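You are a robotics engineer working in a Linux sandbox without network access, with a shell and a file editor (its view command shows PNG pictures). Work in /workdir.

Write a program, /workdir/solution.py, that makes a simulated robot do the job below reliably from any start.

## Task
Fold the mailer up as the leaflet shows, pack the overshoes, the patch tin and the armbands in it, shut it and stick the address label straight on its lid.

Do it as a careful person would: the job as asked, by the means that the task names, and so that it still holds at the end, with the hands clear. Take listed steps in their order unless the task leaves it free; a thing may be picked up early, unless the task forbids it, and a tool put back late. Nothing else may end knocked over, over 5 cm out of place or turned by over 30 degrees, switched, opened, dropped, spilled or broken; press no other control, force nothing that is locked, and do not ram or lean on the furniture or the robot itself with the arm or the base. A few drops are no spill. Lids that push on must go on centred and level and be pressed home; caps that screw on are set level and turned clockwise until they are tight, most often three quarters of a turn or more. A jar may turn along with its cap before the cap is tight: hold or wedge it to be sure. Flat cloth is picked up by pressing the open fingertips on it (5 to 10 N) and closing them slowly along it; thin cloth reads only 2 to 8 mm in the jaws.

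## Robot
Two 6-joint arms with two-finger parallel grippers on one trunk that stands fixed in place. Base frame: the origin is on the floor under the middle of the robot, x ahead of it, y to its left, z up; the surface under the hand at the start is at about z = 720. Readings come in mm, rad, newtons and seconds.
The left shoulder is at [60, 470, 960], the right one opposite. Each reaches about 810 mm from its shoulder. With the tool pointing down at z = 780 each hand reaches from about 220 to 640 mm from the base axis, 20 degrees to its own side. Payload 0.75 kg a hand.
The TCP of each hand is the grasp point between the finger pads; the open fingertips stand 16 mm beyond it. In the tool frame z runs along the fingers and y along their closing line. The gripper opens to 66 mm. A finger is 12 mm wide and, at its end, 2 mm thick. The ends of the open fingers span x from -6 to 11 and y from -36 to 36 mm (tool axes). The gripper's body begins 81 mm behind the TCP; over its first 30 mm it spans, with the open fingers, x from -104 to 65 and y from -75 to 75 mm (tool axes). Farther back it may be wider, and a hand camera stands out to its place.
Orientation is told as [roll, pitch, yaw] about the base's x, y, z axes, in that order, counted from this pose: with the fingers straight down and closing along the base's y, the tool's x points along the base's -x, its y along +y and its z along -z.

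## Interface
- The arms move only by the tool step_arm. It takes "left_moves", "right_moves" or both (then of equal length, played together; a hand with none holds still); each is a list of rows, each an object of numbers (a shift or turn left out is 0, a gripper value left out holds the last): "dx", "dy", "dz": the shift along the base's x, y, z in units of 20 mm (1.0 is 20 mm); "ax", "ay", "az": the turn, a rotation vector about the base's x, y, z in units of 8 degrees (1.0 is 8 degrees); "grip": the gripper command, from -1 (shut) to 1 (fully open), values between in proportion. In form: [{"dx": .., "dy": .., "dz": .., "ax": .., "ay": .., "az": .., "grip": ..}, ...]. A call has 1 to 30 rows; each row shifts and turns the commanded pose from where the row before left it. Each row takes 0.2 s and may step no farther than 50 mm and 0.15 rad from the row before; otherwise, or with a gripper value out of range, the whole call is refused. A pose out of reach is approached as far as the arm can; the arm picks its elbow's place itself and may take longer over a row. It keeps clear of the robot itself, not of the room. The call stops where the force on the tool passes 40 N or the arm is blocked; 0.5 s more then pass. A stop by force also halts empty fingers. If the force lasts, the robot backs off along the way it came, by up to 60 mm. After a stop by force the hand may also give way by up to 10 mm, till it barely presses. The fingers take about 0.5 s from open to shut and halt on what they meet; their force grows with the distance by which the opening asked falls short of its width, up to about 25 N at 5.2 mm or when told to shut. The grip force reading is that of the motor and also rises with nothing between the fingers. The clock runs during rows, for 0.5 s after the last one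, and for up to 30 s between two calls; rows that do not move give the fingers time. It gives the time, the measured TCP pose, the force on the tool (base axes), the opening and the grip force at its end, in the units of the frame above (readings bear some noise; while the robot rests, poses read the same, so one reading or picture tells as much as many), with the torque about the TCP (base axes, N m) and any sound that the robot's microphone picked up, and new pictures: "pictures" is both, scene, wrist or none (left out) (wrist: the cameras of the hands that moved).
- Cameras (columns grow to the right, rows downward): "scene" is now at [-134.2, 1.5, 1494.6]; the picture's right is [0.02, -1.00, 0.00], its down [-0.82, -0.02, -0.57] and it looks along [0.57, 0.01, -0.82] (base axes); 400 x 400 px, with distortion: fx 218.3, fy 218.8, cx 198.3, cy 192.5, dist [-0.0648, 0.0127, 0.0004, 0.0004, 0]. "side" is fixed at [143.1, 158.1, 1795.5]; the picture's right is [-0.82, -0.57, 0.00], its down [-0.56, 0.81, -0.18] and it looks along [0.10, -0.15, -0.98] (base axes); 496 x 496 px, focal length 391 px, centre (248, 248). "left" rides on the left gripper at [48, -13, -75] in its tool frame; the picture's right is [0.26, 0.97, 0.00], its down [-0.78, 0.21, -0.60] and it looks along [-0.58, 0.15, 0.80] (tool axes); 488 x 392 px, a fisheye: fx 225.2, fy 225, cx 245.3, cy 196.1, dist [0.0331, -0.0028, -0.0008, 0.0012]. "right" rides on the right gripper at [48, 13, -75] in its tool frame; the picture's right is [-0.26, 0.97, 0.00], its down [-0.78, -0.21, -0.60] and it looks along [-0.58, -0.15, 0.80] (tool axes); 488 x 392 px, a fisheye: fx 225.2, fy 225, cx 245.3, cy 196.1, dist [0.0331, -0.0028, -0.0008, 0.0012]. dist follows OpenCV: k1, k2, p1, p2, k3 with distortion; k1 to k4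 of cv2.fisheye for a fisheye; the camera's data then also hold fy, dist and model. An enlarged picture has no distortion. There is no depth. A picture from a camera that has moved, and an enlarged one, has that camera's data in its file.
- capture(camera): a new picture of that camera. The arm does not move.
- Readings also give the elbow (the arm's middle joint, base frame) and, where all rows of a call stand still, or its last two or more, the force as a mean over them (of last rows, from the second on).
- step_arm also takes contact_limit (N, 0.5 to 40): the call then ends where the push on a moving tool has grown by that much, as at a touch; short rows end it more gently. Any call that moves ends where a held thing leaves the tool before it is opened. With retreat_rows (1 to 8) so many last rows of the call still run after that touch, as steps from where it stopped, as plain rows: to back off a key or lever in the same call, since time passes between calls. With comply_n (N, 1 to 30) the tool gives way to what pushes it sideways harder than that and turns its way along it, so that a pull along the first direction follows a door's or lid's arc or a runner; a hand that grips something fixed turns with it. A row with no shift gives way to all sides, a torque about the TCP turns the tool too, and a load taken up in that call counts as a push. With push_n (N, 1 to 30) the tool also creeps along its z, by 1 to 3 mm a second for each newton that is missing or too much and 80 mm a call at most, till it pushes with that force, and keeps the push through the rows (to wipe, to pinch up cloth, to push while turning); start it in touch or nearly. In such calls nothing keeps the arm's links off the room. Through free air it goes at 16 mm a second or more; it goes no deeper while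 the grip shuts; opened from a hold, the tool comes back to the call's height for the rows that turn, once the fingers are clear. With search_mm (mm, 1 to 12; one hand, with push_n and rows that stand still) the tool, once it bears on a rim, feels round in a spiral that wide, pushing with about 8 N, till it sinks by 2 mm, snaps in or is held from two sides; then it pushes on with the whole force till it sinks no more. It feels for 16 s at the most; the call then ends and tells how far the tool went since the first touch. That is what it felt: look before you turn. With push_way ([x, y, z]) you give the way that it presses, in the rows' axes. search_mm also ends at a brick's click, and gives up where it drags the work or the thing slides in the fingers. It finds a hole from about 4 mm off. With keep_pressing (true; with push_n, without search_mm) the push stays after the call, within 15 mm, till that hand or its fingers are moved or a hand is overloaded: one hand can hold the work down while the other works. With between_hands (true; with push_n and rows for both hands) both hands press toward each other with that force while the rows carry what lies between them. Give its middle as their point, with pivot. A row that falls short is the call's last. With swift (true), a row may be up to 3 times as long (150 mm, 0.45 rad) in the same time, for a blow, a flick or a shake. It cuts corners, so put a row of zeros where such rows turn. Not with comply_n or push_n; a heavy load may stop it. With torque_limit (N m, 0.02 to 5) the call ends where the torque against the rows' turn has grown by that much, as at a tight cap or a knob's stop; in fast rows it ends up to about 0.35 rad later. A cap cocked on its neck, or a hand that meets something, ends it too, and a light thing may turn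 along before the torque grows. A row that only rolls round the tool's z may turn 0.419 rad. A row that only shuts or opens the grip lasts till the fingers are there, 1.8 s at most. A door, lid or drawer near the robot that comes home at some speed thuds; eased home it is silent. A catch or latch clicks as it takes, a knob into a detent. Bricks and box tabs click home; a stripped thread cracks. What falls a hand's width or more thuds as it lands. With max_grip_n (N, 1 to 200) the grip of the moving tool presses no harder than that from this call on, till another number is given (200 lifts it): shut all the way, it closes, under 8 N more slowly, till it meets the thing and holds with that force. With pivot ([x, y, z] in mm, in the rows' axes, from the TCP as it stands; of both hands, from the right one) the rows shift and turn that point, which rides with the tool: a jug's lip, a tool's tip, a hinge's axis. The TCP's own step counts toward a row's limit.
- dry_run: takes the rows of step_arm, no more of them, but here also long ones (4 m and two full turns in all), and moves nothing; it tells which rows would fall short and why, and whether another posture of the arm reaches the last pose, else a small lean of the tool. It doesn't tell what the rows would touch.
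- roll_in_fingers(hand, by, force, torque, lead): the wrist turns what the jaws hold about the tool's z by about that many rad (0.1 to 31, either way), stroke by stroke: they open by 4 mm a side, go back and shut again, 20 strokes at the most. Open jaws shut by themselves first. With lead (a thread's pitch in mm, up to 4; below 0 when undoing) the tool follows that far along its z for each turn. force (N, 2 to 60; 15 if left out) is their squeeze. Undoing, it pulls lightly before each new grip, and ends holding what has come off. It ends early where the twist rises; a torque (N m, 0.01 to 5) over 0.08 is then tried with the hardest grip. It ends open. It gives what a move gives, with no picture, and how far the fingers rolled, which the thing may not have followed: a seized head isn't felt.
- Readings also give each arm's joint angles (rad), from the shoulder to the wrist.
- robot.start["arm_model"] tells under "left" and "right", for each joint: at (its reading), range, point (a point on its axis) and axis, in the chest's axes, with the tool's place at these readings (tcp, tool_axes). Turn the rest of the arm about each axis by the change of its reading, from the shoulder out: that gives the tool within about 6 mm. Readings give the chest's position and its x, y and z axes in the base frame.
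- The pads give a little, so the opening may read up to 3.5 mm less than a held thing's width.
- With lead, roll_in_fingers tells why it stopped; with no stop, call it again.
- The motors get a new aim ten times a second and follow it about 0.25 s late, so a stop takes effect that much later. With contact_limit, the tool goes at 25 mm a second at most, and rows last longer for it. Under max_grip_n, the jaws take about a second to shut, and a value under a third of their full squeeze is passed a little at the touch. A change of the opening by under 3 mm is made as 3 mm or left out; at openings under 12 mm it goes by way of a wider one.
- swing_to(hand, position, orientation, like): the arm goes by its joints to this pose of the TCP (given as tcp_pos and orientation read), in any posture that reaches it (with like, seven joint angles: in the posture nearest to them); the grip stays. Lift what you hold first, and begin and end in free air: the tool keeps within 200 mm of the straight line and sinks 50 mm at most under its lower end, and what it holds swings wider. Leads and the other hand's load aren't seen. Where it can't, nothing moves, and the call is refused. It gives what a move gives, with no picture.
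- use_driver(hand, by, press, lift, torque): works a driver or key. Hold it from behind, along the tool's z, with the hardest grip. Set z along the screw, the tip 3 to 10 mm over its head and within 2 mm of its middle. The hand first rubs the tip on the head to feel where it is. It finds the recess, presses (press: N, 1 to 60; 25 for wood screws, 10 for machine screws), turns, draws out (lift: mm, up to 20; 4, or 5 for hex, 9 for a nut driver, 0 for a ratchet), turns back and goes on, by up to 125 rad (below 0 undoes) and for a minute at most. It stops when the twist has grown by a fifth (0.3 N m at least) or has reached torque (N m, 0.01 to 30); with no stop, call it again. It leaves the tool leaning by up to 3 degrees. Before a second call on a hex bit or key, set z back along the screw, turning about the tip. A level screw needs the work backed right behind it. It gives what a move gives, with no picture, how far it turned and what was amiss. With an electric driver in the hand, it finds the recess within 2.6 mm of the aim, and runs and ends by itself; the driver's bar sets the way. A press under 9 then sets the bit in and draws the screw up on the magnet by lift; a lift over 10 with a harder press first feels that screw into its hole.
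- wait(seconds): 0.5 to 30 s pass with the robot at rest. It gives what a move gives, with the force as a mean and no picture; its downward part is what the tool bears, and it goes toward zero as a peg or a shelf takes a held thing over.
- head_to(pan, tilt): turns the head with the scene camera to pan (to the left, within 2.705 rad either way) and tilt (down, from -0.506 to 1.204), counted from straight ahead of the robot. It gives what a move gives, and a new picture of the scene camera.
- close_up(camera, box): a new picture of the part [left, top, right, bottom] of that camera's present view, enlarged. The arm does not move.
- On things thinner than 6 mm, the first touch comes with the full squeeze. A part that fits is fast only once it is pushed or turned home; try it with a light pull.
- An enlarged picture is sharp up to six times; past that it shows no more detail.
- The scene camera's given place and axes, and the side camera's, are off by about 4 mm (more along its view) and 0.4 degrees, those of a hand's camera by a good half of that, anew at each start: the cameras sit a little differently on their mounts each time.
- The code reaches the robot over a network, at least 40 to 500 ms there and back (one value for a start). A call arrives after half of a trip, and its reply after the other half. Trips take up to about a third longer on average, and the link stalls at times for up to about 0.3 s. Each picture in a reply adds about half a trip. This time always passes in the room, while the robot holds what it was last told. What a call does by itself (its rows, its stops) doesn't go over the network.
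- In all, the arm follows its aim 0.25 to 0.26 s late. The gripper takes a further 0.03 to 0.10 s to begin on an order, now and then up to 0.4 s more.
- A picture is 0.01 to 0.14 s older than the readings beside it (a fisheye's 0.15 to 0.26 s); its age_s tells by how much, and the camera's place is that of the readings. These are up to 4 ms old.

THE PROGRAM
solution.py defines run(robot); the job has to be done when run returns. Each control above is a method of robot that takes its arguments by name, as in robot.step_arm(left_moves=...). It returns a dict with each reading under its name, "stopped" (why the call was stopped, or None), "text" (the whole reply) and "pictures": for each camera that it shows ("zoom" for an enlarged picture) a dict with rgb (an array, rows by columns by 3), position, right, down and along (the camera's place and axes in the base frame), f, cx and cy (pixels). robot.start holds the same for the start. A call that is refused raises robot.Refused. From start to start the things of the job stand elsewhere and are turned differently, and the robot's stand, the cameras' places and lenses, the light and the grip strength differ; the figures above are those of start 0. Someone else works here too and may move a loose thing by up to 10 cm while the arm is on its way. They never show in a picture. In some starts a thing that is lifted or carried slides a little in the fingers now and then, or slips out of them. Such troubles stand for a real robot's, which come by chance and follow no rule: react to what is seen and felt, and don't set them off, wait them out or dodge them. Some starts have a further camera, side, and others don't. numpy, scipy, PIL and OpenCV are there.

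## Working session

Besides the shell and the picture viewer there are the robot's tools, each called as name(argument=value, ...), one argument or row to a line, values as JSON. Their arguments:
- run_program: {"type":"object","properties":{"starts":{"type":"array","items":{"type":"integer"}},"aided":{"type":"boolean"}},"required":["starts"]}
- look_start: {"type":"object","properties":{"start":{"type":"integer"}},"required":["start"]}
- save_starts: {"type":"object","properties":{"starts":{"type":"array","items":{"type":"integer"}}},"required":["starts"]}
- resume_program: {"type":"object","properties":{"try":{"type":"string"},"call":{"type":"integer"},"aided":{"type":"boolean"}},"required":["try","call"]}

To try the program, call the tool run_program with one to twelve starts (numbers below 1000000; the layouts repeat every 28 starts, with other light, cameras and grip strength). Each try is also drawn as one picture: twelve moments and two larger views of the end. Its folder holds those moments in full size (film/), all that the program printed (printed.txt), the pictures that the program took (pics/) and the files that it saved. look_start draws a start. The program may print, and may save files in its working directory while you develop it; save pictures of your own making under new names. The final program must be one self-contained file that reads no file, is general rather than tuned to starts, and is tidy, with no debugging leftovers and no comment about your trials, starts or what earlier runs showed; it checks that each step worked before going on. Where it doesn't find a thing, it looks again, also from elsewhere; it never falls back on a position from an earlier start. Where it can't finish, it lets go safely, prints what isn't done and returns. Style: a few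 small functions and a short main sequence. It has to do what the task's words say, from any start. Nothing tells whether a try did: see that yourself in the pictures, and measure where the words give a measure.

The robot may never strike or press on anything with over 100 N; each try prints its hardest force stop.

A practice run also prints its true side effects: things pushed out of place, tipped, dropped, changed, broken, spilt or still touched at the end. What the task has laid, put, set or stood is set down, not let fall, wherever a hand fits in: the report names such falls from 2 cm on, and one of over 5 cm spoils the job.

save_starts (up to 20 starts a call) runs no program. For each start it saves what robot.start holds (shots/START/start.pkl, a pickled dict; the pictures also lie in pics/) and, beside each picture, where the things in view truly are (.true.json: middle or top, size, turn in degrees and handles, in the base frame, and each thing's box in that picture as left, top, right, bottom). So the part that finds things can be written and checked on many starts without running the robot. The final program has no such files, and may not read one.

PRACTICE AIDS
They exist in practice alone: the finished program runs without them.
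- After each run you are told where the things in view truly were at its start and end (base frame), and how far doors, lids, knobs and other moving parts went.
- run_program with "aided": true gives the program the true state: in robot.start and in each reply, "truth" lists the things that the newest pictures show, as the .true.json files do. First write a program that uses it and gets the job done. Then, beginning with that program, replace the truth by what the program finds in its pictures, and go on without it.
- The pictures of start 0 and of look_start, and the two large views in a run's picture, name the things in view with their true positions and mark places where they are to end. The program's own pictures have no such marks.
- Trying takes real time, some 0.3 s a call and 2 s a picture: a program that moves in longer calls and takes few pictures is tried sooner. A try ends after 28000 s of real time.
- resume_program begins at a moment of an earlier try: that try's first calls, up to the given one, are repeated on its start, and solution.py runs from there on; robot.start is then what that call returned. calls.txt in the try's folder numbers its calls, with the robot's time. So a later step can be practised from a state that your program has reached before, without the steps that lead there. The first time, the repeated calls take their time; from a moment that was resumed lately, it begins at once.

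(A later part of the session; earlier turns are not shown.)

View /tmp/rev_end.png

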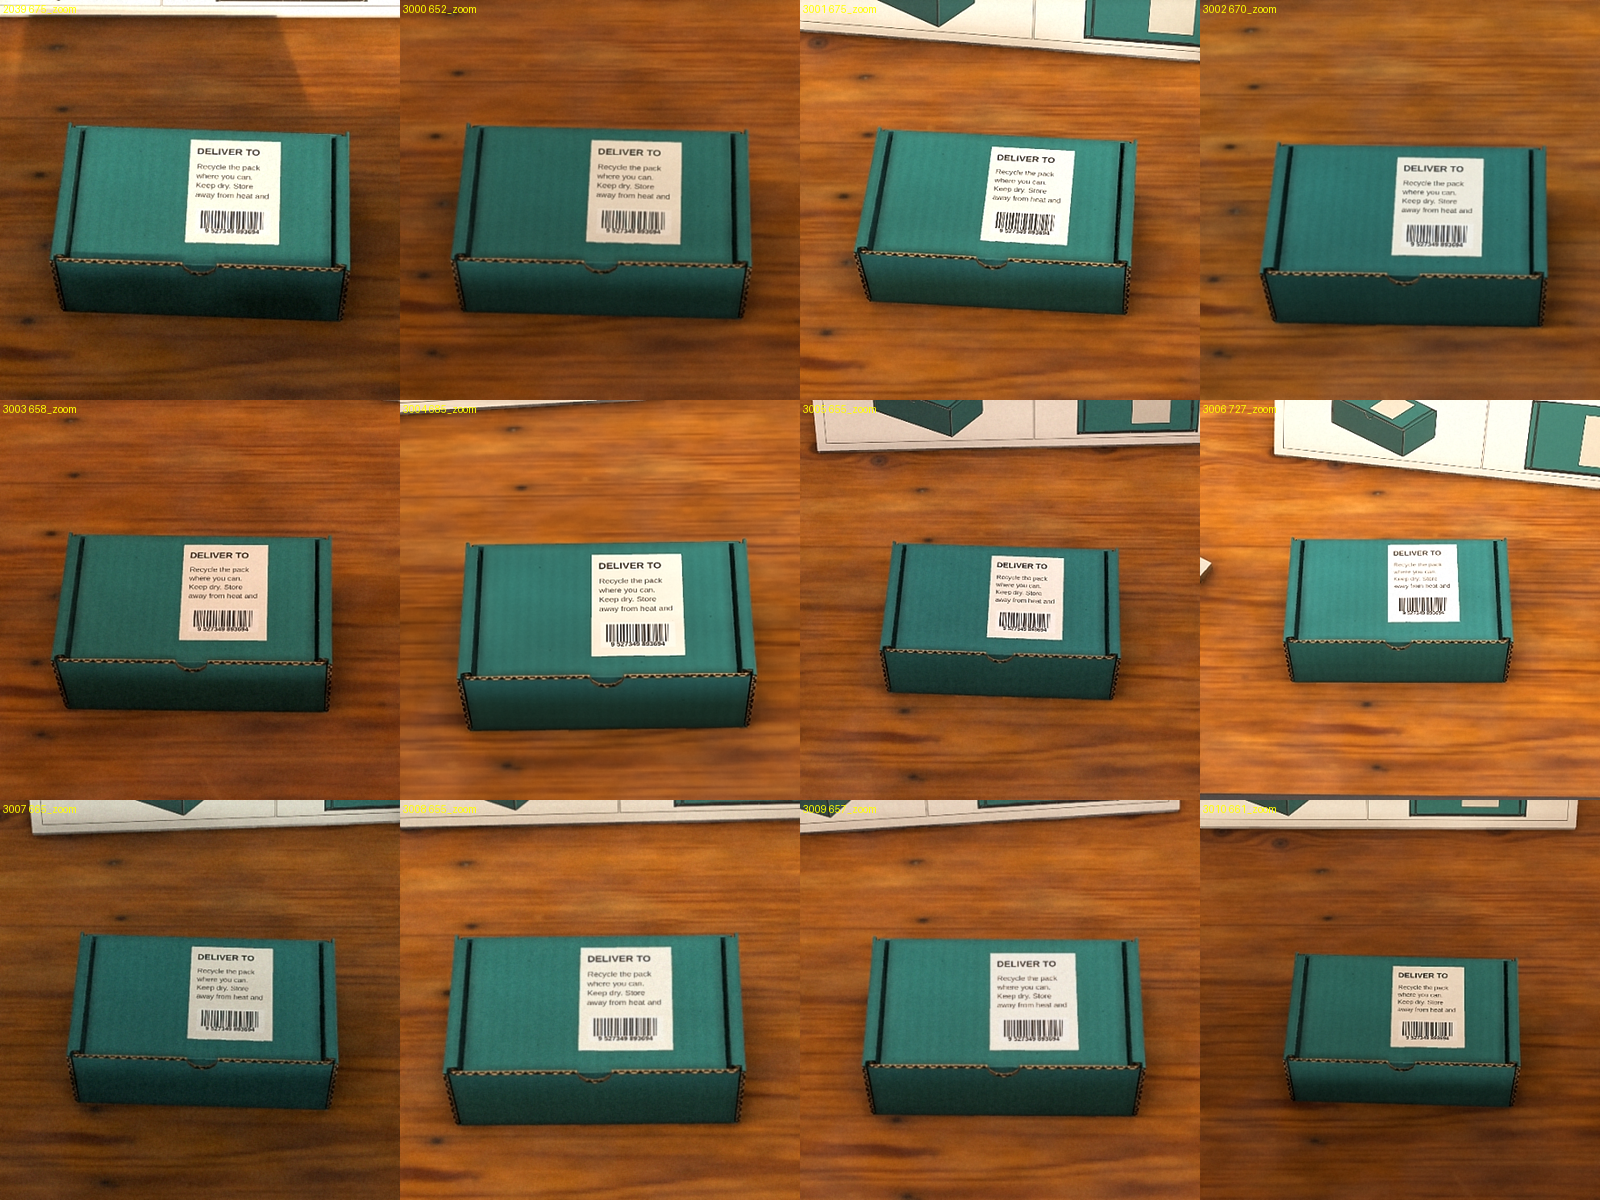

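View /tmp/rev_pack.png

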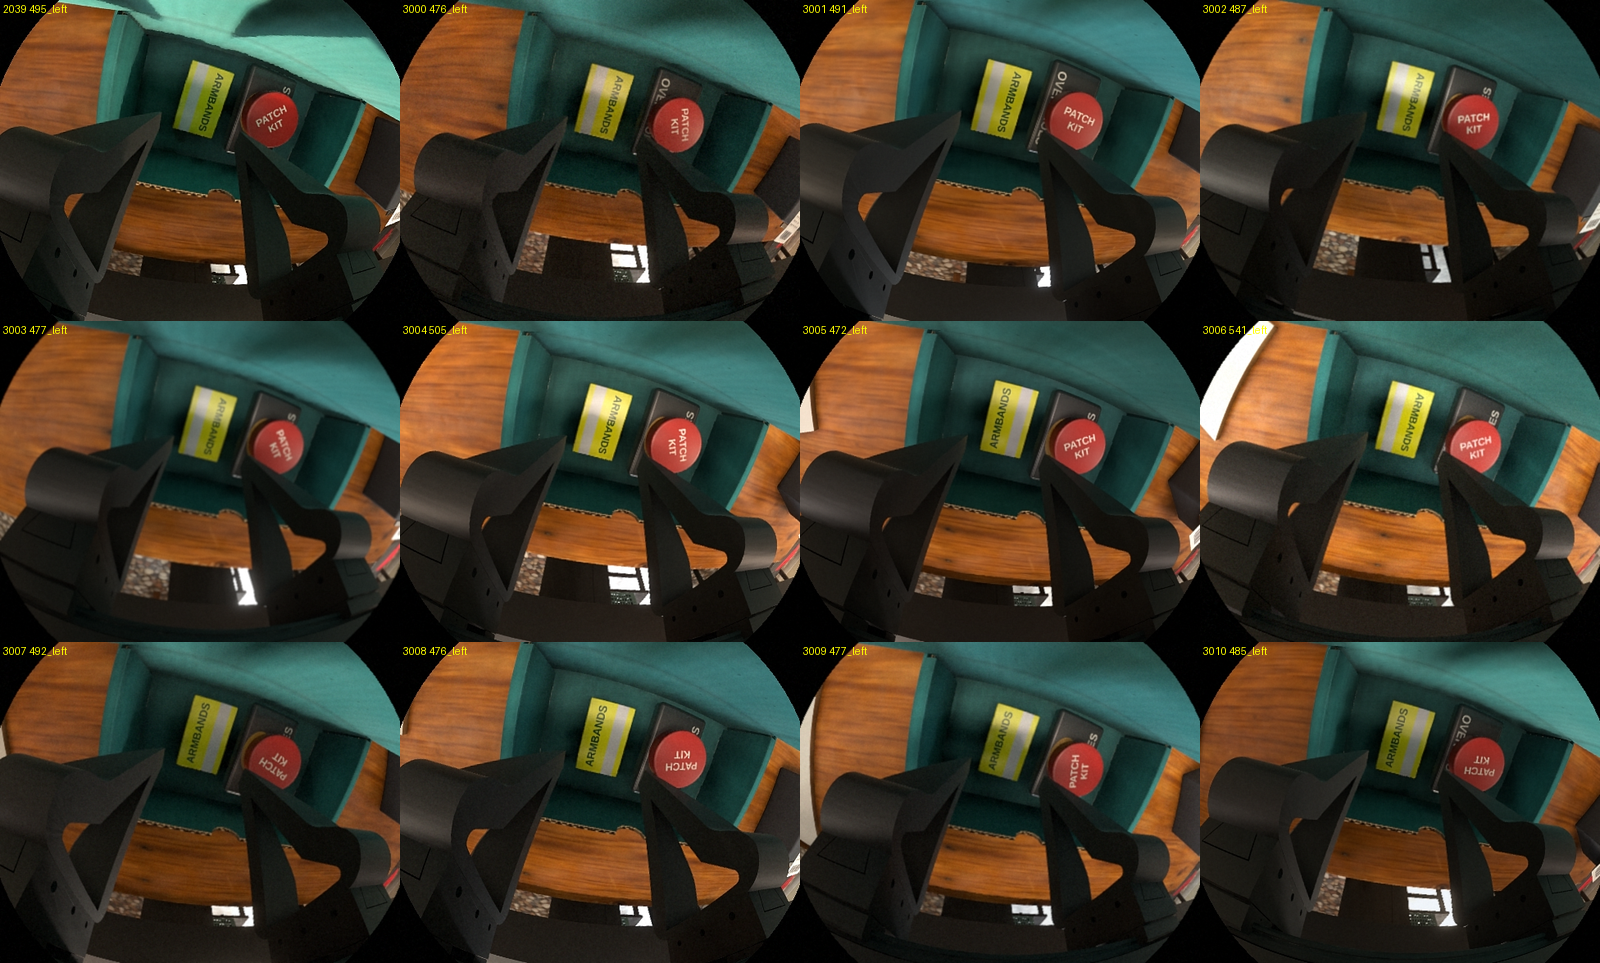

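run_program(
  starts=[3011,3012,3013,3014,3015,3016,3017,3018,3019,3020,3021,3022],
)

```text
start 3011: the program ran to its end; ended at 1161 s after 611 calls; force stops 0; side effects: none; picture: runs/126_start3011/film.png
truly, at the start (base frame, mm): mailer middle [268.0, -32.0, 721.0], turned -112.0 degrees; overshoes middle [333.0, 418.0, 737.0], turned 141.0 degrees; mailer inside top [272.0, -33.0, 723.0], turned -112.0 degrees; patch tin middle [420.0, 368.0, 737.0], turned 57.0 degrees; armbands middle [480.0, 317.0, 737.0], turned 62.0 degrees; address label middle [322.0, -405.0, 795.0], turned -121.0 degrees; mailer back wall middle [347.0, -63.0, 721.0], turned to -0.0 degrees (shut 90.0, open 0.0); mailer lid middle [425.0, -94.0, 721.0], turned to -0.0 degrees (shut 90.0, open 0.0); mailer left back ear middle [388.0, 43.0, 721.0], turned to 0.0 degrees (shut 90.0, open 0.0); mailer right back ear middle [304.0, -168.0, 721.0], turned to 0.0 degrees (shut 90.0, open 0.0); mailer left lid wing middle [464.0, 4.0, 721.0], turned to 0.0 degrees (shut 90.0, open 0.0); mailer right lid wing middle [387.0, -192.0, 721.0], turned to 0.0 degrees (shut 90.0, open 0.0); mailer left outer wall middle [314.0, 85.0, 721.0], turned to -0.0 degrees (shut 90.0, open 0.0); mailer left inner wall middle [339.0, 149.0, 721.0], turned to 0.0 degrees (shut 90.0, open 0.0); mailer right outer wall middle [222.0, -148.0, 721.0], turned to -0.0 degrees (shut 90.0, open 0.0); mailer tuck flap middle [500.0, -123.0, 721.0], turned to -0.0 degrees (shut 90.0, open 0.0)
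truly, at the end (base frame, mm): mailer middle [386.0, 25.0, 721.0], turned -91.0 degrees; overshoes middle [389.0, -1.0, 731.0], turned -1.0 degrees; mailer inside top [390.0, 25.0, 723.0], turned -91.0 degrees; patch tin middle [390.0, -2.0, 748.0], turned 27.0 degrees; armbands middle [387.0, 59.0, 731.0], turned 179.0 degrees; address label middle [390.0, 6.0, 784.0], turned -92.0 degrees; label feeder middle [359.0, -427.0, 757.0], turned -121.0 degrees; small order board middle [404.0, 372.0, 724.0], turned 57.0 degrees
truly, parts that move: mailer back wall turns from 90 (shut) to 0 (open) degrees: -0 at the start, -0 to 144.8 on the way, 91.1 at the end; mailer lid turns from 90 (shut) to 0 (open) degrees: -0 at the start, -3.2 to 91.5 on the way, 91.5 at the end; mailer left back ear turns from 90 (shut) to 0 (open) degrees: 0 at the start, -19.5 to 153.7 on the way, 89.5 at the end; mailer right back ear turns from 90 (shut) to 0 (open) degrees: 0 at the start, -7.5 to 154.6 on the way, 89.5 at the end; mailer left lid wing turns from 90 (shut) to 0 (open) degrees: 0 at the start, -18.7 to 152.4 on the way, 89.1 at the end; mailer right lid wing turns from 90 (shut) to 0 (open) degrees: 0 at the start, 0 to 155.4 on the way, 90.4 at the end; mailer left outer wall turns from 90 (shut) to 0 (open) degrees: -0 at the start, -0.1 to 94.3 on the way, 89.6 at the end; mailer left inner wall turns from 90 (shut) to 0 (open) degrees: 0 at the start, 0 to 99.4 on the way, 97.5 at the end
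The mailer is folded, packed, shut and labelled.

start 3012: the program ran to its end; ended at 1225 s after 611 calls; force stops 0; side effects: none; picture: runs/126_start3012/film.png
truly, at the start (base frame, mm): mailer middle [269.0, -24.0, 721.0], turned -122.0 degrees; overshoes middle [357.0, 317.0, 737.0], turned -155.0 degrees; mailer inside top [273.0, -26.0, 723.0], turned -122.0 degrees; patch tin middle [440.0, 373.0, 737.0], turned 121.0 degrees; armbands middle [512.0, 404.0, 737.0], turned 126.0 degrees; address label middle [359.0, -361.0, 795.0], turned -84.0 degrees; mailer back wall middle [342.0, -69.0, 721.0], turned to -0.0 degrees (shut 90.0, open 0.0); mailer front wall middle [197.0, 21.0, 721.0], turned to 0.0 degrees (shut 90.0, open 0.0); small order board middle [430.0, 361.0, 724.0], turned 121.0 degrees; mailer left outer wall middle [336.0, 82.0, 721.0], turned to -0.0 degrees (shut 90.0, open 0.0); mailer left back ear middle [401.0, 28.0, 721.0], turned to 0.0 degrees (shut 90.0, open 0.0); mailer left front ear middle [258.0, 117.0, 721.0], turned to -0.0 degrees (shut 90.0, open 0.0); mailer right outer wall middle [203.0, -130.0, 721.0], turned to -0.0 degrees (shut 90.0, open 0.0); mailer left wall top middle [354.0, 112.0, 721.0], turned to 0.0 degrees (shut 90.0, open 0.0); mailer right back ear middle [280.0, -165.0, 721.0], turned to 0.0 degrees (shut 90.0, open 0.0); mailer lid middle [413.0, -114.0, 721.0], turned to -0.0 degrees (shut 90.0, open 0.0)
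truly, at the end (base frame, mm): mailer middle [379.0, 9.0, 721.0], turned -89.0 degrees; overshoes middle [382.0, -17.0, 731.0], turned 1.0 degrees; patch tin middle [384.0, -18.0, 748.0], turned 92.0 degrees; armbands middle [384.0, 40.0, 731.0], turned 1.0 degrees; address label middle [384.0, -11.0, 784.0], turned -90.0 degrees; label feeder middle [401.0, -356.0, 757.0], turned -85.0 degrees; small order board middle [430.0, 361.0, 724.0], turned 121.0 degrees
truly, parts that move: mailer back wall turns from 90 (shut) to 0 (open) degrees: -0 at the start, -0 to 145.2 on the way, 91.1 at the end; mailer front wall turns from 90 (shut) to 0 (open) degrees: 0 at the start, 0 to 89.8 on the way, 89.4 at the end; mailer left outer wall turns from 90 (shut) to 0 (open) degrees: -0 at the start, -0 to 91 on the way, 89.6 at the end; mailer left back ear turns from 90 (shut) to 0 (open) degrees: 0 at the start, -20.5 to 153.9 on the way, 89.5 at the end; mailer left front ear turns from 90 (shut) to 0 (open) degrees: -0 at the start, -0 to 159.7 on the way, 89.5 at the end; mailer right outer wall turns from 90 (shut) to 0 (open) degrees: -0 at the start, -0 to 90.5 on the way, 89.6 at the end; mailer left wall top turns from 90 (shut) to 0 (open) degrees: 0 at the start, 0 to 99.2 on the way, 87.9 at the end; mailer right back ear turns from 90 (shut) to 0 (open) degrees: 0 at the start, -8.2 to 151.8 on the way, 89.5 at the end
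The mailer is folded, packed, shut and labelled.

start 3013: the program ran to its end; ended at 1191 s after 607 calls; force stops 0; side effects: none; picture: runs/126_start3013/film.png
truly, at the start (base frame, mm): mailer middle [283.0, 107.0, 721.0], turned -68.0 degrees; overshoes middle [519.0, 462.0, 737.0], turned -37.0 degrees; mailer inside top [287.0, 108.0, 723.0], turned -68.0 degrees; patch tin middle [431.0, 510.0, 737.0], turned -121.0 degrees; armbands middle [369.0, 560.0, 737.0], turned -116.0 degrees; address label middle [376.0, -264.0, 795.0], turned -73.0 degrees; mailer right outer wall middle [330.0, -9.0, 721.0], turned to -0.0 degrees (shut 90.0, open 0.0); mailer right wall top middle [343.0, -42.0, 721.0], turned to 0.0 degrees (shut 90.0, open 0.0); mailer right back ear middle [404.0, 33.0, 721.0], turned to 0.0 degrees (shut 90.0, open 0.0); mailer right inner wall middle [356.0, -73.0, 721.0], turned to 0.0 degrees (shut 90.0, open 0.0); mailer right front ear middle [248.0, -30.0, 721.0], turned to -0.0 degrees (shut 90.0, open 0.0); small order board middle [446.0, 507.0, 724.0], turned -121.0 degrees; mailer back wall middle [363.0, 139.0, 721.0], turned to -0.0 degrees (shut 90.0, open 0.0); mailer right lid wing middle [480.0, 72.0, 721.0], turned to 0.0 degrees (shut 90.0, open 0.0); mailer front wall middle [204.0, 75.0, 721.0], turned to 0.0 degrees (shut 90.0, open 0.0); mailer lid middle [441.0, 170.0, 721.0], turned to -0.0 degrees (shut 90.0, open 0.0)
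truly, at the end (base frame, mm): mailer middle [393.0, 35.0, 721.0], turned -92.0 degrees; overshoes middle [396.0, 7.0, 731.0], turned 178.0 degrees; mailer inside top [397.0, 35.0, 723.0], turned -92.0 degrees; patch tin middle [398.0, 6.0, 748.0], turned 173.0 degrees; armbands middle [397.0, 68.0, 731.0], turned -4.0 degrees; address label middle [395.0, 15.0, 784.0], turned -92.0 degrees; small order board middle [446.0, 507.0, 724.0], turned -121.0 degrees; label feeder middle [417.0, -250.0, 757.0], turned -74.0 degrees
truly, parts that move: mailer right outer wall turns from 90 (shut) to 0 (open) degrees: -0 at the start, -0 to 90.5 on the way, 89.6 at the end; mailer right wall top turns from 90 (shut) to 0 (open) degrees: 0 at the start, 0 to 99.3 on the way, 80.8 at the end; mailer right back ear turns from 90 (shut) to 0 (open) degrees: 0 at the start, -0.7 to 150.4 on the way, 89.5 at the end; mailer right inner wall turns from 90 (shut) to 0 (open) degrees: 0 at the start, -0.1 to 100.7 on the way, 98.5 at the end; mailer right front ear turns from 90 (shut) to 0 (open) degrees: -0 at the start, -0 to 161.8 on the way, 89.5 at the end; mailer back wall turns from 90 (shut) to 0 (open) degrees: -0 at the start, -0 to 142.8 on the way, 91 at the end; mailer right lid wing turns from 90 (shut) to 0 (open) degrees: 0 at the start, 0 to 154 on the way, 89.7 at the end; mailer front wall turns from 90 (shut) to 0 (open) degrees: 0 at the start, 0 to 89.9 on the way, 89.3 at the end
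The mailer is folded, packed, shut and labelled.

start 3014: the program ran to its end; ended at 1258 s after 594 calls; force stops 0; side effects: none; picture: runs/126_start3014/film.png
truly, at the start (base frame, mm): mailer middle [314.0, 136.0, 721.0], turned -84.0 degrees; overshoes middle [602.0, 455.0, 737.0], turned -22.0 degrees; mailer inside top [318.0, 136.0, 723.0], turned -84.0 degrees; patch tin middle [504.0, 477.0, 737.0], turned -106.0 degrees; armbands middle [432.0, 507.0, 737.0], turned -101.0 degrees; address label middle [462.0, -230.0, 795.0], turned -111.0 degrees; mailer right outer wall middle [327.0, 12.0, 721.0], turned to -0.0 degrees (shut 90.0, open 0.0); mailer right wall top middle [330.0, -23.0, 721.0], turned to 0.0 degrees (shut 90.0, open 0.0); mailer right front ear middle [242.0, 14.0, 721.0], turned to -0.0 degrees (shut 90.0, open 0.0); mailer right inner wall middle [334.0, -57.0, 721.0], turned to 0.0 degrees (shut 90.0, open 0.0); mailer right back ear middle [409.0, 31.0, 721.0], turned to 0.0 degrees (shut 90.0, open 0.0); mailer front wall middle [229.0, 127.0, 721.0], turned to 0.0 degrees (shut 90.0, open 0.0); mailer back wall middle [399.0, 145.0, 721.0], turned to -0.0 degrees (shut 90.0, open 0.0); mailer left inner wall middle [295.0, 329.0, 721.0], turned to 0.0 degrees (shut 90.0, open 0.0); mailer right lid wing middle [494.0, 48.0, 721.0], turned to 0.0 degrees (shut 90.0, open 0.0); small order board middle [520.0, 478.0, 724.0], turned -106.0 degrees
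truly, at the end (base frame, mm): mailer middle [387.0, 6.0, 721.0], turned -91.0 degrees; overshoes middle [393.0, -24.0, 731.0], turned -5.0 degrees; patch tin middle [391.0, -25.0, 748.0], turned -136.0 degrees; armbands middle [386.0, 39.0, 731.0], turned 177.0 degrees; address label middle [391.0, -14.0, 784.0], turned -91.0 degrees; small order board middle [520.0, 478.0, 724.0], turned -106.0 degrees; label feeder middle [502.0, -245.0, 757.0], turned -111.0 degrees
truly, parts that move: mailer right outer wall turns from 90 (shut) to 0 (open) degrees: -0 at the start, -0 to 90.5 on the way, 89.6 at the end; mailer right wall top turns from 90 (shut) to 0 (open) degrees: 0 at the start, -0.1 to 99.4 on the way, 82.9 at the end; mailer right front ear turns from 90 (shut) to 0 (open) degrees: -0 at the start, -0.2 to 160.5 on the way, 89.5 at the end; mailer right inner wall turns from 90 (shut) to 0 (open) degrees: 0 at the start, -0.1 to 98.8 on the way, 96.4 at the end; mailer right back ear turns from 90 (shut) to 0 (open) degrees: 0 at the start, -7 to 150.5 on the way, 89.5 at the end; mailer front wall turns from 90 (shut) to 0 (open) degrees: 0 at the start, 0 to 89.9 on the way, 89.4 at the end; mailer back wall turns from 90 (shut) to 0 (open) degrees: -0 at the start, -0 to 144.4 on the way, 91.1 at the end; mailer left inner wall turns from 90 (shut) to 0 (open) degrees: 0 at the start, -0.1 to 99.6 on the way, 96.4 at the end
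The mailer is folded, packed, shut and labelled.

start 3015: the program ran to its end; ended at 1196 s after 619 calls; force stops 0; side effects: none; picture: runs/126_start3015/film.png
truly, at the start (base frame, mm): mailer middle [250.0, 48.0, 721.0], turned -95.0 degrees; overshoes middle [507.0, 448.0, 737.0], turned -9.0 degrees; mailer inside top [254.0, 48.0, 723.0], turned -95.0 degrees; patch tin middle [407.0, 449.0, 737.0], turned -93.0 degrees; armbands middle [330.0, 464.0, 737.0], turned -88.0 degrees; address label middle [311.0, -262.0, 795.0], turned -105.0 degrees; mailer back wall middle [335.0, 41.0, 721.0], turned to -0.0 degrees (shut 90.0, open 0.0); mailer front wall middle [165.0, 55.0, 721.0], turned to -0.0 degrees (shut 90.0, open 0.0); mailer left back ear middle [343.0, 155.0, 721.0], turned to 0.0 degrees (shut 90.0, open 0.0); mailer right back ear middle [324.0, -72.0, 721.0], turned to 0.0 degrees (shut 90.0, open 0.0); mailer left outer wall middle [260.0, 173.0, 721.0], turned to -0.0 degrees (shut 90.0, open 0.0); mailer right outer wall middle [239.0, -77.0, 721.0], turned to -0.0 degrees (shut 90.0, open 0.0); mailer lid middle [418.0, 34.0, 721.0], turned to -0.0 degrees (shut 90.0, open 0.0); mailer left wall top middle [263.0, 207.0, 721.0], turned to 0.0 degrees (shut 90.0, open 0.0); mailer left front ear middle [175.0, 168.0, 721.0], turned to -0.0 degrees (shut 90.0, open 0.0); mailer right wall top middle [236.0, -111.0, 721.0], turned to 0.0 degrees (shut 90.0, open 0.0)
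truly, at the end (base frame, mm): mailer middle [396.0, 17.0, 721.0], turned -92.0 degrees; overshoes middle [400.0, -13.0, 731.0], turned 178.0 degrees; mailer inside top [400.0, 16.0, 723.0], turned -92.0 degrees; patch tin middle [400.0, -12.0, 748.0], turned -156.0 degrees; armbands middle [395.0, 49.0, 731.0], turned 177.0 degrees; address label middle [397.0, 0.0, 784.0], turned -91.0 degrees; small order board middle [422.0, 453.0, 724.0], turned -93.0 degrees; label feeder middle [353.0, -273.0, 757.0], turned -105.0 degrees
truly, parts that move: mailer back wall turns from 90 (shut) to 0 (open) degrees: -0 at the start, -0 to 145.8 on the way, 91 at the end; mailer front wall turns from 90 (shut) to 0 (open) degrees: -0 at the start, -0 to 91.4 on the way, 89.4 at the end; mailer left back ear turns from 90 (shut) to 0 (open) degrees: 0 at the start, -22.1 to 156.8 on the way, 89.5 at the end; mailer right back ear turns from 90 (shut) to 0 (open) degrees: 0 at the start, -9 to 148 on the way, 89.5 at the end; mailer left outer wall turns from 90 (shut) to 0 (open) degrees: -0 at the start, -0 to 90.9 on the way, 89.6 at the end; mailer right outer wall turns from 90 (shut) to 0 (open) degrees: -0 at the start, -0 to 90.6 on the way, 89.6 at the end; mailer lid turns from 90 (shut) to 0 (open) degrees: -0 at the start, -3.2 to 91.5 on the way, 91.5 at the end; mailer left wall top turns from 90 (shut) to 0 (open) degrees: 0 at the start, 0 to 99.2 on the way, 83.7 at the end
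Trying to pack the armbands: the hand does not see the armbands where the head did.
The mailer is folded, packed, shut and labelled.

start 3016: the program ran to its end; ended at 1316 s after 609 calls; force stops 0; side effects: none; picture: runs/126_start3016/film.png
truly, at the start (base frame, mm): mailer middle [302.0, -63.0, 721.0], turned -109.0 degrees; overshoes middle [413.0, 260.0, 737.0], turned -152.0 degrees; mailer inside top [306.0, -64.0, 723.0], turned -109.0 degrees; patch tin middle [494.0, 320.0, 737.0], turned 124.0 degrees; armbands middle [564.0, 354.0, 737.0], turned 129.0 degrees; address label middle [402.0, -432.0, 795.0], turned -129.0 degrees; mailer back wall middle [383.0, -91.0, 721.0], turned to -0.0 degrees (shut 90.0, open 0.0); mailer lid middle [462.0, -119.0, 721.0], turned to -0.0 degrees (shut 90.0, open 0.0); mailer right back ear middle [344.0, -198.0, 721.0], turned to 0.0 degrees (shut 90.0, open 0.0); mailer right lid wing middle [428.0, -218.0, 721.0], turned to 0.0 degrees (shut 90.0, open 0.0); mailer right outer wall middle [261.0, -181.0, 721.0], turned to -0.0 degrees (shut 90.0, open 0.0); mailer tuck flap middle [538.0, -146.0, 721.0], turned to -0.0 degrees (shut 90.0, open 0.0); mailer left back ear middle [419.0, 16.0, 721.0], turned to 0.0 degrees (shut 90.0, open 0.0); mailer right wall top middle [250.0, -214.0, 721.0], turned to 0.0 degrees (shut 90.0, open 0.0); mailer left lid wing middle [497.0, -20.0, 721.0], turned to 0.0 degrees (shut 90.0, open 0.0); mailer right inner wall middle [238.0, -246.0, 721.0], turned to 0.0 degrees (shut 90.0, open 0.0)
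truly, at the end (base frame, mm): mailer middle [386.0, 5.0, 721.0], turned -93.0 degrees; mailer inside top [390.0, 5.0, 723.0], turned -93.0 degrees; armbands middle [387.0, 41.0, 731.0], turned 175.0 degrees; address label middle [388.0, -13.0, 784.0], turned -92.0 degrees; label feeder middle [435.0, -459.0, 757.0], turned -130.0 degrees; small order board middle [484.0, 307.0, 724.0], turned 124.0 degrees
truly, parts that move: mailer back wall turns from 90 (shut) to 0 (open) degrees: -0 at the start, -0 to 143.9 on the way, 91 at the end; mailer lid turns from 90 (shut) to 0 (open) degrees: -0 at the start, -3.1 to 91.5 on the way, 91.5 at the end; mailer right back ear turns from 90 (shut) to 0 (open) degrees: 0 at the start, -5.8 to 152.5 on the way, 89.5 at the end; mailer right lid wing turns from 90 (shut) to 0 (open) degrees: 0 at the start, -0.3 to 149 on the way, 89.1 at the end; mailer right outer wall turns from 90 (shut) to 0 (open) degrees: -0 at the start, -0 to 90.5 on the way, 89.6 at the end; mailer tuck flap turns from 90 (shut) to 0 (open) degrees: -0 at the start, -0 to 130.4 on the way, 88.1 at the end; mailer left back ear turns from 90 (shut) to 0 (open) degrees: 0 at the start, -17.1 to 149.8 on the way, 89.5 at the end; mailer right wall top turns from 90 (shut) to 0 (open) degrees: 0 at the start, 0 to 99.5 on the way, 81.4 at the end
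The mailer is folded, packed, shut and labelled.

start 3017: the program ran to its end; ended at 1256 s after 592 calls; force stops 0; side effects: none; picture: runs/126_start3017/film.png
truly, at the start (base frame, mm): mailer middle [319.0, -119.0, 721.0], turned -103.0 degrees; overshoes middle [512.0, 261.0, 737.0], turned -46.0 degrees; mailer inside top [323.0, -120.0, 723.0], turned -103.0 degrees; patch tin middle [433.0, 322.0, 737.0], turned -130.0 degrees; armbands middle [380.0, 380.0, 737.0], turned -125.0 degrees; address label middle [456.0, -407.0, 795.0], turned -68.0 degrees; mailer back wall middle [403.0, -138.0, 721.0], turned to -0.0 degrees (shut 90.0, open 0.0); mailer left outer wall middle [347.0, 3.0, 721.0], turned to -0.0 degrees (shut 90.0, open 0.0); mailer front wall middle [236.0, -100.0, 721.0], turned to 0.0 degrees (shut 90.0, open 0.0); mailer left back ear middle [427.0, -27.0, 721.0], turned to 0.0 degrees (shut 90.0, open 0.0); mailer left front ear middle [263.0, 10.0, 721.0], turned to -0.0 degrees (shut 90.0, open 0.0); mailer left wall top middle [355.0, 37.0, 721.0], turned to 0.0 degrees (shut 90.0, open 0.0); small order board middle [447.0, 316.0, 724.0], turned -130.0 degrees; mailer right outer wall middle [291.0, -241.0, 721.0], turned to -0.0 degrees (shut 90.0, open 0.0); mailer right back ear middle [375.0, -249.0, 721.0], turned to 0.0 degrees (shut 90.0, open 0.0); mailer lid middle [484.0, -157.0, 721.0], turned to -0.0 degrees (shut 90.0, open 0.0)
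truly, at the end (base frame, mm): mailer middle [375.0, 3.0, 721.0], turned -92.0 degrees; overshoes middle [381.0, -25.0, 731.0], turned 176.0 degrees; mailer inside top [379.0, 3.0, 723.0], turned -92.0 degrees; patch tin middle [383.0, -28.0, 748.0], turned -163.0 degrees; armbands middle [378.0, 36.0, 731.0], turned 176.0 degrees; address label middle [381.0, -15.0, 784.0], turned -92.0 degrees; label feeder middle [495.0, -391.0, 757.0], turned -68.0 degrees; small order board middle [447.0, 316.0, 724.0], turned -130.0 degrees
truly, parts that move: mailer back wall turns from 90 (shut) to 0 (open) degrees: -0 at the start, -0 to 145 on the way, 91.1 at the end; mailer left outer wall turns from 90 (shut) to 0 (open) degrees: -0 at the start, -0 to 92 on the way, 89.6 at the end; mailer front wall turns from 90 (shut) to 0 (open) degrees: 0 at the start, 0 to 90 on the way, 89.4 at the end; mailer left back ear turns from 90 (shut) to 0 (open) degrees: 0 at the start, -20 to 152.4 on the way, 89.5 at the end; mailer left front ear turns from 90 (shut) to 0 (open) degrees: -0 at the start, -0 to 157 on the way, 89.5 at the end; mailer left wall top turns from 90 (shut) to 0 (open) degrees: 0 at the start, 0 to 98.9 on the way, 86.8 at the end; mailer right outer wall turns from 90 (shut) to 0 (open) degrees: -0 at the start, -0 to 90.5 on the way, 89.6 at the end; mailer right back ear turns from 90 (shut) to 0 (open) degrees: 0 at the start, -7.6 to 149.9 on the way, 89.5 at the end
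The mailer is folded, packed, shut and labelled.

start 3018: the program ran to its end; ended at 1390 s after 624 calls; force stops 0; side effects: none; picture: runs/126_start3018/film.png
truly, at the start (base frame, mm): mailer middle [331.0, 53.0, 721.0], turned -96.0 degrees; overshoes middle [395.0, 439.0, 737.0], turned 136.0 degrees; mailer inside top [335.0, 52.0, 723.0], turned -96.0 degrees; patch tin middle [476.0, 380.0, 737.0], turned 52.0 degrees; armbands middle [531.0, 324.0, 737.0], turned 57.0 degrees; address label middle [437.0, -248.0, 795.0], turned -100.0 degrees; mailer right outer wall middle [317.0, -72.0, 721.0], turned to -0.0 degrees (shut 90.0, open 0.0); mailer right back ear middle [402.0, -69.0, 721.0], turned to 0.0 degrees (shut 90.0, open 0.0); mailer right wall top middle [314.0, -106.0, 721.0], turned to 0.0 degrees (shut 90.0, open 0.0); mailer back wall middle [416.0, 43.0, 721.0], turned to -0.0 degrees (shut 90.0, open 0.0); mailer right inner wall middle [310.0, -140.0, 721.0], turned to 0.0 degrees (shut 90.0, open 0.0); mailer right front ear middle [235.0, -51.0, 721.0], turned to -0.0 degrees (shut 90.0, open 0.0); mailer right lid wing middle [488.0, -70.0, 721.0], turned to 0.0 degrees (shut 90.0, open 0.0); mailer front wall middle [246.0, 62.0, 721.0], turned to 0.0 degrees (shut 90.0, open 0.0); mailer lid middle [499.0, 34.0, 721.0], turned to -0.0 degrees (shut 90.0, open 0.0); mailer left back ear middle [427.0, 157.0, 721.0], turned to 0.0 degrees (shut 90.0, open 0.0)
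truly, at the end (base frame, mm): mailer middle [378.0, 13.0, 721.0], turned -86.0 degrees; overshoes middle [383.0, -9.0, 731.0], turned 4.0 degrees; mailer inside top [382.0, 13.0, 723.0], turned -86.0 degrees; patch tin middle [386.0, -13.0, 748.0], turned 28.0 degrees; armbands middle [379.0, 46.0, 731.0], turned 2.0 degrees; address label middle [383.0, -8.0, 784.0], turned -87.0 degrees; small order board middle [461.0, 386.0, 724.0], turned 52.0 degrees; label feeder middle [480.0, -255.0, 757.0], turned -100.0 degrees
truly, parts that move: mailer right outer wall turns from 90 (shut) to 0 (open) degrees: -0 at the start, -0 to 90.5 on the way, 89.6 at the end; mailer right back ear turns from 90 (shut) to 0 (open) degrees: 0 at the start, -8.5 to 151.6 on the way, 89.5 at the end; mailer right wall top turns from 90 (shut) to 0 (open) degrees: 0 at the start, -0.1 to 98.9 on the way, 84.7 at the end; mailer back wall turns from 90 (shut) to 0 (open) degrees: -0 at the start, -0 to 145.4 on the way, 91 at the end; mailer right inner wall turns from 90 (shut) to 0 (open) degrees: 0 at the start, -0.1 to 102.5 on the way, 94.6 at the end; mailer right front ear turns from 90 (shut) to 0 (open) degrees: -0 at the start, -0 to 161.5 on the way, 89.5 at the end; mailer right lid wing turns from 90 (shut) to 0 (open) degrees: 0 at the start, -0.1 to 157.2 on the way, 91.9 at the end; mailer front wall turns from 90 (shut) to 0 (open) degrees: 0 at the start, 0 to 90 on the way, 89.4 at the end
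The mailer is folded, packed, shut and labelled.

start 3019: the program ran to its end; ended at 1216 s after 622 calls; force stops 0; side effects: none; picture: runs/126_start3019/film.png
truly, at the start (base frame, mm): mailer middle [251.0, 26.0, 721.0], turned -105.0 degrees; overshoes middle [385.0, 550.0, 737.0], turned 101.0 degrees; mailer inside top [255.0, 25.0, 723.0], turned -105.0 degrees; patch tin middle [419.0, 456.0, 737.0], turned 17.0 degrees; armbands middle [433.0, 379.0, 737.0], turned 22.0 degrees; address label middle [367.0, -271.0, 795.0], turned -77.0 degrees; mailer back wall middle [334.0, 4.0, 721.0], turned to -0.0 degrees (shut 90.0, open 0.0); mailer right back ear middle [302.0, -106.0, 721.0], turned to 0.0 degrees (shut 90.0, open 0.0); mailer right outer wall middle [218.0, -94.0, 721.0], turned to -0.0 degrees (shut 90.0, open 0.0); mailer lid middle [415.0, -18.0, 721.0], turned to -0.0 degrees (shut 90.0, open 0.0); mailer front wall middle [169.0, 49.0, 721.0], turned to -0.0 degrees (shut 90.0, open 0.0); mailer right wall top middle [209.0, -128.0, 721.0], turned to 0.0 degrees (shut 90.0, open 0.0); mailer right lid wing middle [387.0, -120.0, 721.0], turned to 0.0 degrees (shut 90.0, open 0.0); mailer left back ear middle [362.0, 114.0, 721.0], turned to 0.0 degrees (shut 90.0, open 0.0); mailer right front ear middle [140.0, -62.0, 721.0], turned to -0.0 degrees (shut 90.0, open 0.0); mailer left outer wall middle [284.0, 147.0, 721.0], turned to -0.0 degrees (shut 90.0, open 0.0)
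truly, at the end (base frame, mm): mailer middle [383.0, 16.0, 721.0], turned -91.0 degrees; overshoes middle [390.0, -7.0, 731.0], turned -2.0 degrees; mailer inside top [387.0, 16.0, 723.0], turned -91.0 degrees; patch tin middle [392.0, -16.0, 748.0], turned -48.0 degrees; armbands middle [390.0, 48.0, 731.0], turned 179.0 degrees; address label middle [388.0, -4.0, 784.0], turned -91.0 degrees; small order board middle [410.0, 469.0, 724.0], turned 17.0 degrees; label feeder middle [409.0, -261.0, 757.0], turned -77.0 degrees
truly, parts that move: mailer back wall turns from 90 (shut) to 0 (open) degrees: -0 at the start, -0.1 to 144.3 on the way, 91 at the end; mailer right back ear turns from 90 (shut) to 0 (open) degrees: 0 at the start, -6.3 to 146.7 on the way, 89.5 at the end; mailer right outer wall turns from 90 (shut) to 0 (open) degrees: -0 at the start, -0 to 90.5 on the way, 89.6 at the end; mailer lid turns from 90 (shut) to 0 (open) degrees: -0 at the start, -3.4 to 91.5 on the way, 91.5 at the end; mailer front wall turns from 90 (shut) to 0 (open) degrees: -0 at the start, -0 to 89.8 on the way, 89.4 at the end; mailer right wall top turns from 90 (shut) to 0 (open) degrees: 0 at the start, 0 to 99.5 on the way, 82.1 at the end; mailer right lid wing turns from 90 (shut) to 0 (open) degrees: 0 at the start, -0.1 to 156.8 on the way, 91.4 at the end; mailer left back ear turns from 90 (shut) to 0 (open) degrees: 0 at the start, -18.1 to 154.2 on the way, 89.5 at the end
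The mailer is folded, packed, shut and labelled.

start 3020: the program ran to its end; ended at 1171 s after 602 calls; force stops 0; side effects: none; picture: runs/126_start3020/film.png
truly, at the start (base frame, mm): mailer middle [281.0, 0.0, 721.0], turned -87.0 degrees; overshoes middle [562.0, 356.0, 737.0], turned -33.0 degrees; mailer inside top [285.0, 0.0, 723.0], turned -87.0 degrees; patch tin middle [471.0, 397.0, 737.0], turned -117.0 degrees; armbands middle [406.0, 441.0, 737.0], turned -112.0 degrees; address label middle [352.0, -295.0, 795.0], turned -118.0 degrees; mailer back wall middle [366.0, 5.0, 721.0], turned to -0.0 degrees (shut 90.0, open 0.0); mailer right back ear middle [372.0, -109.0, 721.0], turned to 0.0 degrees (shut 90.0, open 0.0); mailer lid middle [450.0, 10.0, 721.0], turned to -0.0 degrees (shut 90.0, open 0.0); mailer right outer wall middle [288.0, -125.0, 721.0], turned to -0.0 degrees (shut 90.0, open 0.0); mailer right lid wing middle [457.0, -95.0, 721.0], turned to 0.0 degrees (shut 90.0, open 0.0); mailer right wall top middle [290.0, -160.0, 721.0], turned to 0.0 degrees (shut 90.0, open 0.0); mailer left back ear middle [358.0, 118.0, 721.0], turned to 0.0 degrees (shut 90.0, open 0.0); mailer front wall middle [196.0, -5.0, 721.0], turned to 0.0 degrees (shut 90.0, open 0.0); mailer right front ear middle [204.0, -119.0, 721.0], turned to -0.0 degrees (shut 90.0, open 0.0); mailer right inner wall middle [292.0, -194.0, 721.0], turned to 0.0 degrees (shut 90.0, open 0.0)
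truly, at the end (base frame, mm): mailer middle [393.0, 20.0, 721.0], turned -91.0 degrees; overshoes middle [396.0, -5.0, 731.0], turned -3.0 degrees; mailer inside top [397.0, 20.0, 723.0], turned -91.0 degrees; patch tin middle [395.0, -7.0, 748.0], turned -149.0 degrees; armbands middle [394.0, 55.0, 731.0], turned 177.0 degrees; address label middle [400.0, 2.0, 784.0], turned -90.0 degrees; label feeder middle [390.0, -315.0, 757.0], turned -118.0 degrees; small order board middle [486.0, 394.0, 724.0], turned -117.0 degrees
truly, parts that move: mailer back wall turns from 90 (shut) to 0 (open) degrees: -0 at the start, -0 to 144.3 on the way, 91.1 at the end; mailer right back ear turns from 90 (shut) to 0 (open) degrees: 0 at the start, -6.7 to 151.6 on the way, 89.5 at the end; mailer lid turns from 90 (shut) to 0 (open) degrees: -0 at the start, -3.2 to 91.5 on the way, 91.5 at the end; mailer right outer wall turns from 90 (shut) to 0 (open) degrees: -0 at the start, -0 to 90.6 on the way, 89.6 at the end; mailer right lid wing turns from 90 (shut) to 0 (open) degrees: 0 at the start, 0 to 155.5 on the way, 90.6 at the end; mailer right wall top turns from 90 (shut) to 0 (open) degrees: 0 at the start, 0 to 98.8 on the way, 80.7 at the end; mailer left back ear turns from 90 (shut) to 0 (open) degrees: 0 at the start, -18.2 to 152.4 on the way, 89.5 at the end; mailer front wall turns from 90 (shut) to 0 (open) degrees: 0 at the start, 0 to 89.9 on the way, 89.3 at the end
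The mailer is folded, packed, shut and labelled.

start 3021: the program ran to its end; ended at 1399 s after 662 calls; force stops 0; side effects: none; picture: runs/126_start3021/film.png
truly, at the start (base frame, mm): mailer middle [279.0, 100.0, 721.0], turned -53.0 degrees; overshoes middle [428.0, 486.0, 737.0], turned 3.0 degrees; mailer inside top [282.0, 102.0, 723.0], turned -53.0 degrees; patch tin middle [330.0, 466.0, 737.0], turned -81.0 degrees; armbands middle [252.0, 463.0, 737.0], turned -76.0 degrees; address label middle [390.0, -278.0, 795.0], turned -51.0 degrees; mailer right front ear middle [281.0, -42.0, 721.0], turned to -0.0 degrees (shut 90.0, open 0.0); mailer right outer wall middle [354.0, 0.0, 721.0], turned to -0.0 degrees (shut 90.0, open 0.0); mailer front wall middle [211.0, 48.0, 721.0], turned to 0.0 degrees (shut 90.0, open 0.0); mailer right wall top middle [375.0, -28.0, 721.0], turned to 0.0 degrees (shut 90.0, open 0.0); mailer right back ear middle [415.0, 60.0, 721.0], turned to 0.0 degrees (shut 90.0, open 0.0); mailer right inner wall middle [396.0, -55.0, 721.0], turned to 0.0 degrees (shut 90.0, open 0.0); mailer back wall middle [347.0, 151.0, 721.0], turned to -0.0 degrees (shut 90.0, open 0.0); mailer left front ear middle [143.0, 139.0, 721.0], turned to -0.0 degrees (shut 90.0, open 0.0); mailer left outer wall middle [203.0, 199.0, 721.0], turned to -0.0 degrees (shut 90.0, open 0.0); mailer right lid wing middle [478.0, 118.0, 721.0], turned to 0.0 degrees (shut 90.0, open 0.0)
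truly, at the end (base frame, mm): mailer middle [370.0, 27.0, 721.0], turned -91.0 degrees; overshoes middle [372.0, 3.0, 731.0], turned 177.0 degrees; mailer inside top [374.0, 27.0, 723.0], turned -91.0 degrees; patch tin middle [374.0, 2.0, 748.0], turned -172.0 degrees; armbands middle [373.0, 62.0, 731.0], turned 179.0 degrees; address label middle [374.0, 7.0, 784.0], turned -91.0 degrees; small order board middle [344.0, 473.0, 724.0], turned -81.0 degrees; label feeder middle [423.0, -251.0, 757.0], turned -52.0 degrees
truly, parts that move: mailer right front ear turns from 90 (shut) to 0 (open) degrees: -0 at the start, -0.6 to 164.2 on the way, 89.5 at the end; mailer right outer wall turns from 90 (shut) to 0 (open) degrees: -0 at the start, -0.1 to 90.6 on the way, 89.6 at the end; mailer front wall turns from 90 (shut) to 0 (open) degrees: 0 at the start, 0 to 89.9 on the way, 89.4 at the end; mailer right wall top turns from 90 (shut) to 0 (open) degrees: 0 at the start, 0 to 99.3 on the way, 82.8 at the end; mailer right back ear turns from 90 (shut) to 0 (open) degrees: 0 at the start, -6 to 149 on the way, 89.5 at the end; mailer right inner wall turns from 90 (shut) to 0 (open) degrees: 0 at the start, -0.1 to 98.8 on the way, 96.5 at the end; mailer back wall turns from 90 (shut) to 0 (open) degrees: -0 at the start, -0 to 144 on the way, 91 at the end; mailer left front ear turns from 90 (shut) to 0 (open) degrees: -0 at the start, -0 to 159.5 on the way, 89.5 at the end
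Trying to fold the left side: the left side has not clicked in.
The mailer is folded, packed, shut and labelled.

start 3022: the program ran to its end; ended at 1283 s after 614 calls; force stops 0; side effects: none; picture: runs/126_start3022/film.png
truly, at the start (base frame, mm): mailer middle [273.0, 14.0, 721.0], turned -62.0 degrees; overshoes middle [466.0, 433.0, 737.0], turned 6.0 degrees; mailer inside top [277.0, 15.0, 723.0], turned -62.0 degrees; patch tin middle [369.0, 408.0, 737.0], turned -78.0 degrees; armbands middle [291.0, 401.0, 737.0], turned -73.0 degrees; address label middle [391.0, -356.0, 795.0], turned -97.0 degrees; small order board middle [383.0, 416.0, 724.0], turned -78.0 degrees; mailer right back ear middle [400.0, -48.0, 721.0], turned to 0.0 degrees (shut 90.0, open 0.0); mailer back wall middle [349.0, 53.0, 721.0], turned to -0.0 degrees (shut 90.0, open 0.0); mailer right outer wall middle [331.0, -97.0, 721.0], turned to -0.0 degrees (shut 90.0, open 0.0); mailer right wall top middle [347.0, -128.0, 721.0], turned to 0.0 degrees (shut 90.0, open 0.0); mailer left lid wing middle [375.0, 185.0, 721.0], turned to 0.0 degrees (shut 90.0, open 0.0); mailer right lid wing middle [472.0, -1.0, 721.0], turned to 0.0 degrees (shut 90.0, open 0.0); mailer lid middle [423.0, 92.0, 721.0], turned to -0.0 degrees (shut 90.0, open 0.0); mailer right inner wall middle [363.0, -158.0, 721.0], turned to 0.0 degrees (shut 90.0, open 0.0); mailer right front ear middle [251.0, -126.0, 721.0], turned to -0.0 degrees (shut 90.0, open 0.0)
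truly, at the end (base frame, mm): mailer middle [399.0, 8.0, 721.0], turned -92.0 degrees; overshoes middle [401.0, -17.0, 731.0], turned 176.0 degrees; patch tin middle [402.0, -23.0, 748.0], turned -139.0 degrees; armbands middle [405.0, 42.0, 731.0], turned 178.0 degrees; address label middle [397.0, -12.0, 784.0], turned -92.0 degrees; small order board middle [383.0, 416.0, 724.0], turned -78.0 degrees; label feeder middle [434.0, -361.0, 757.0], turned -97.0 degrees
truly, parts that move: mailer right back ear turns from 90 (shut) to 0 (open) degrees: 0 at the start, -7.4 to 149.5 on the way, 89.5 at the end; mailer back wall turns from 90 (shut) to 0 (open) degrees: -0 at the start, -0 to 144.8 on the way, 91.1 at the end; mailer right outer wall turns from 90 (shut) to 0 (open) degrees: -0 at the start, -0.1 to 90.5 on the way, 89.6 at the end; mailer right wall top turns from 90 (shut) to 0 (open) degrees: 0 at the start, 0 to 99.5 on the way, 82.6 at the end; mailer left lid wing turns from 90 (shut) to 0 (open) degrees: 0 at the start, -18.8 to 154 on the way, 89.8 at the end; mailer right lid wing turns from 90 (shut) to 0 (open) degrees: 0 at the start, 0 to 154.4 on the way, 90.2 at the end; mailer lid turns from 90 (shut) to 0 (open) degrees: -0 at the start, -3 to 91.5 on the way, 91.5 at the end; mailer right inner wall turns from 90 (shut) to 0 (open) degrees: 0 at the start, -0.1 to 99.2 on the way, 96.7 at the end
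The mailer is folded, packed, shut and labelled.
```

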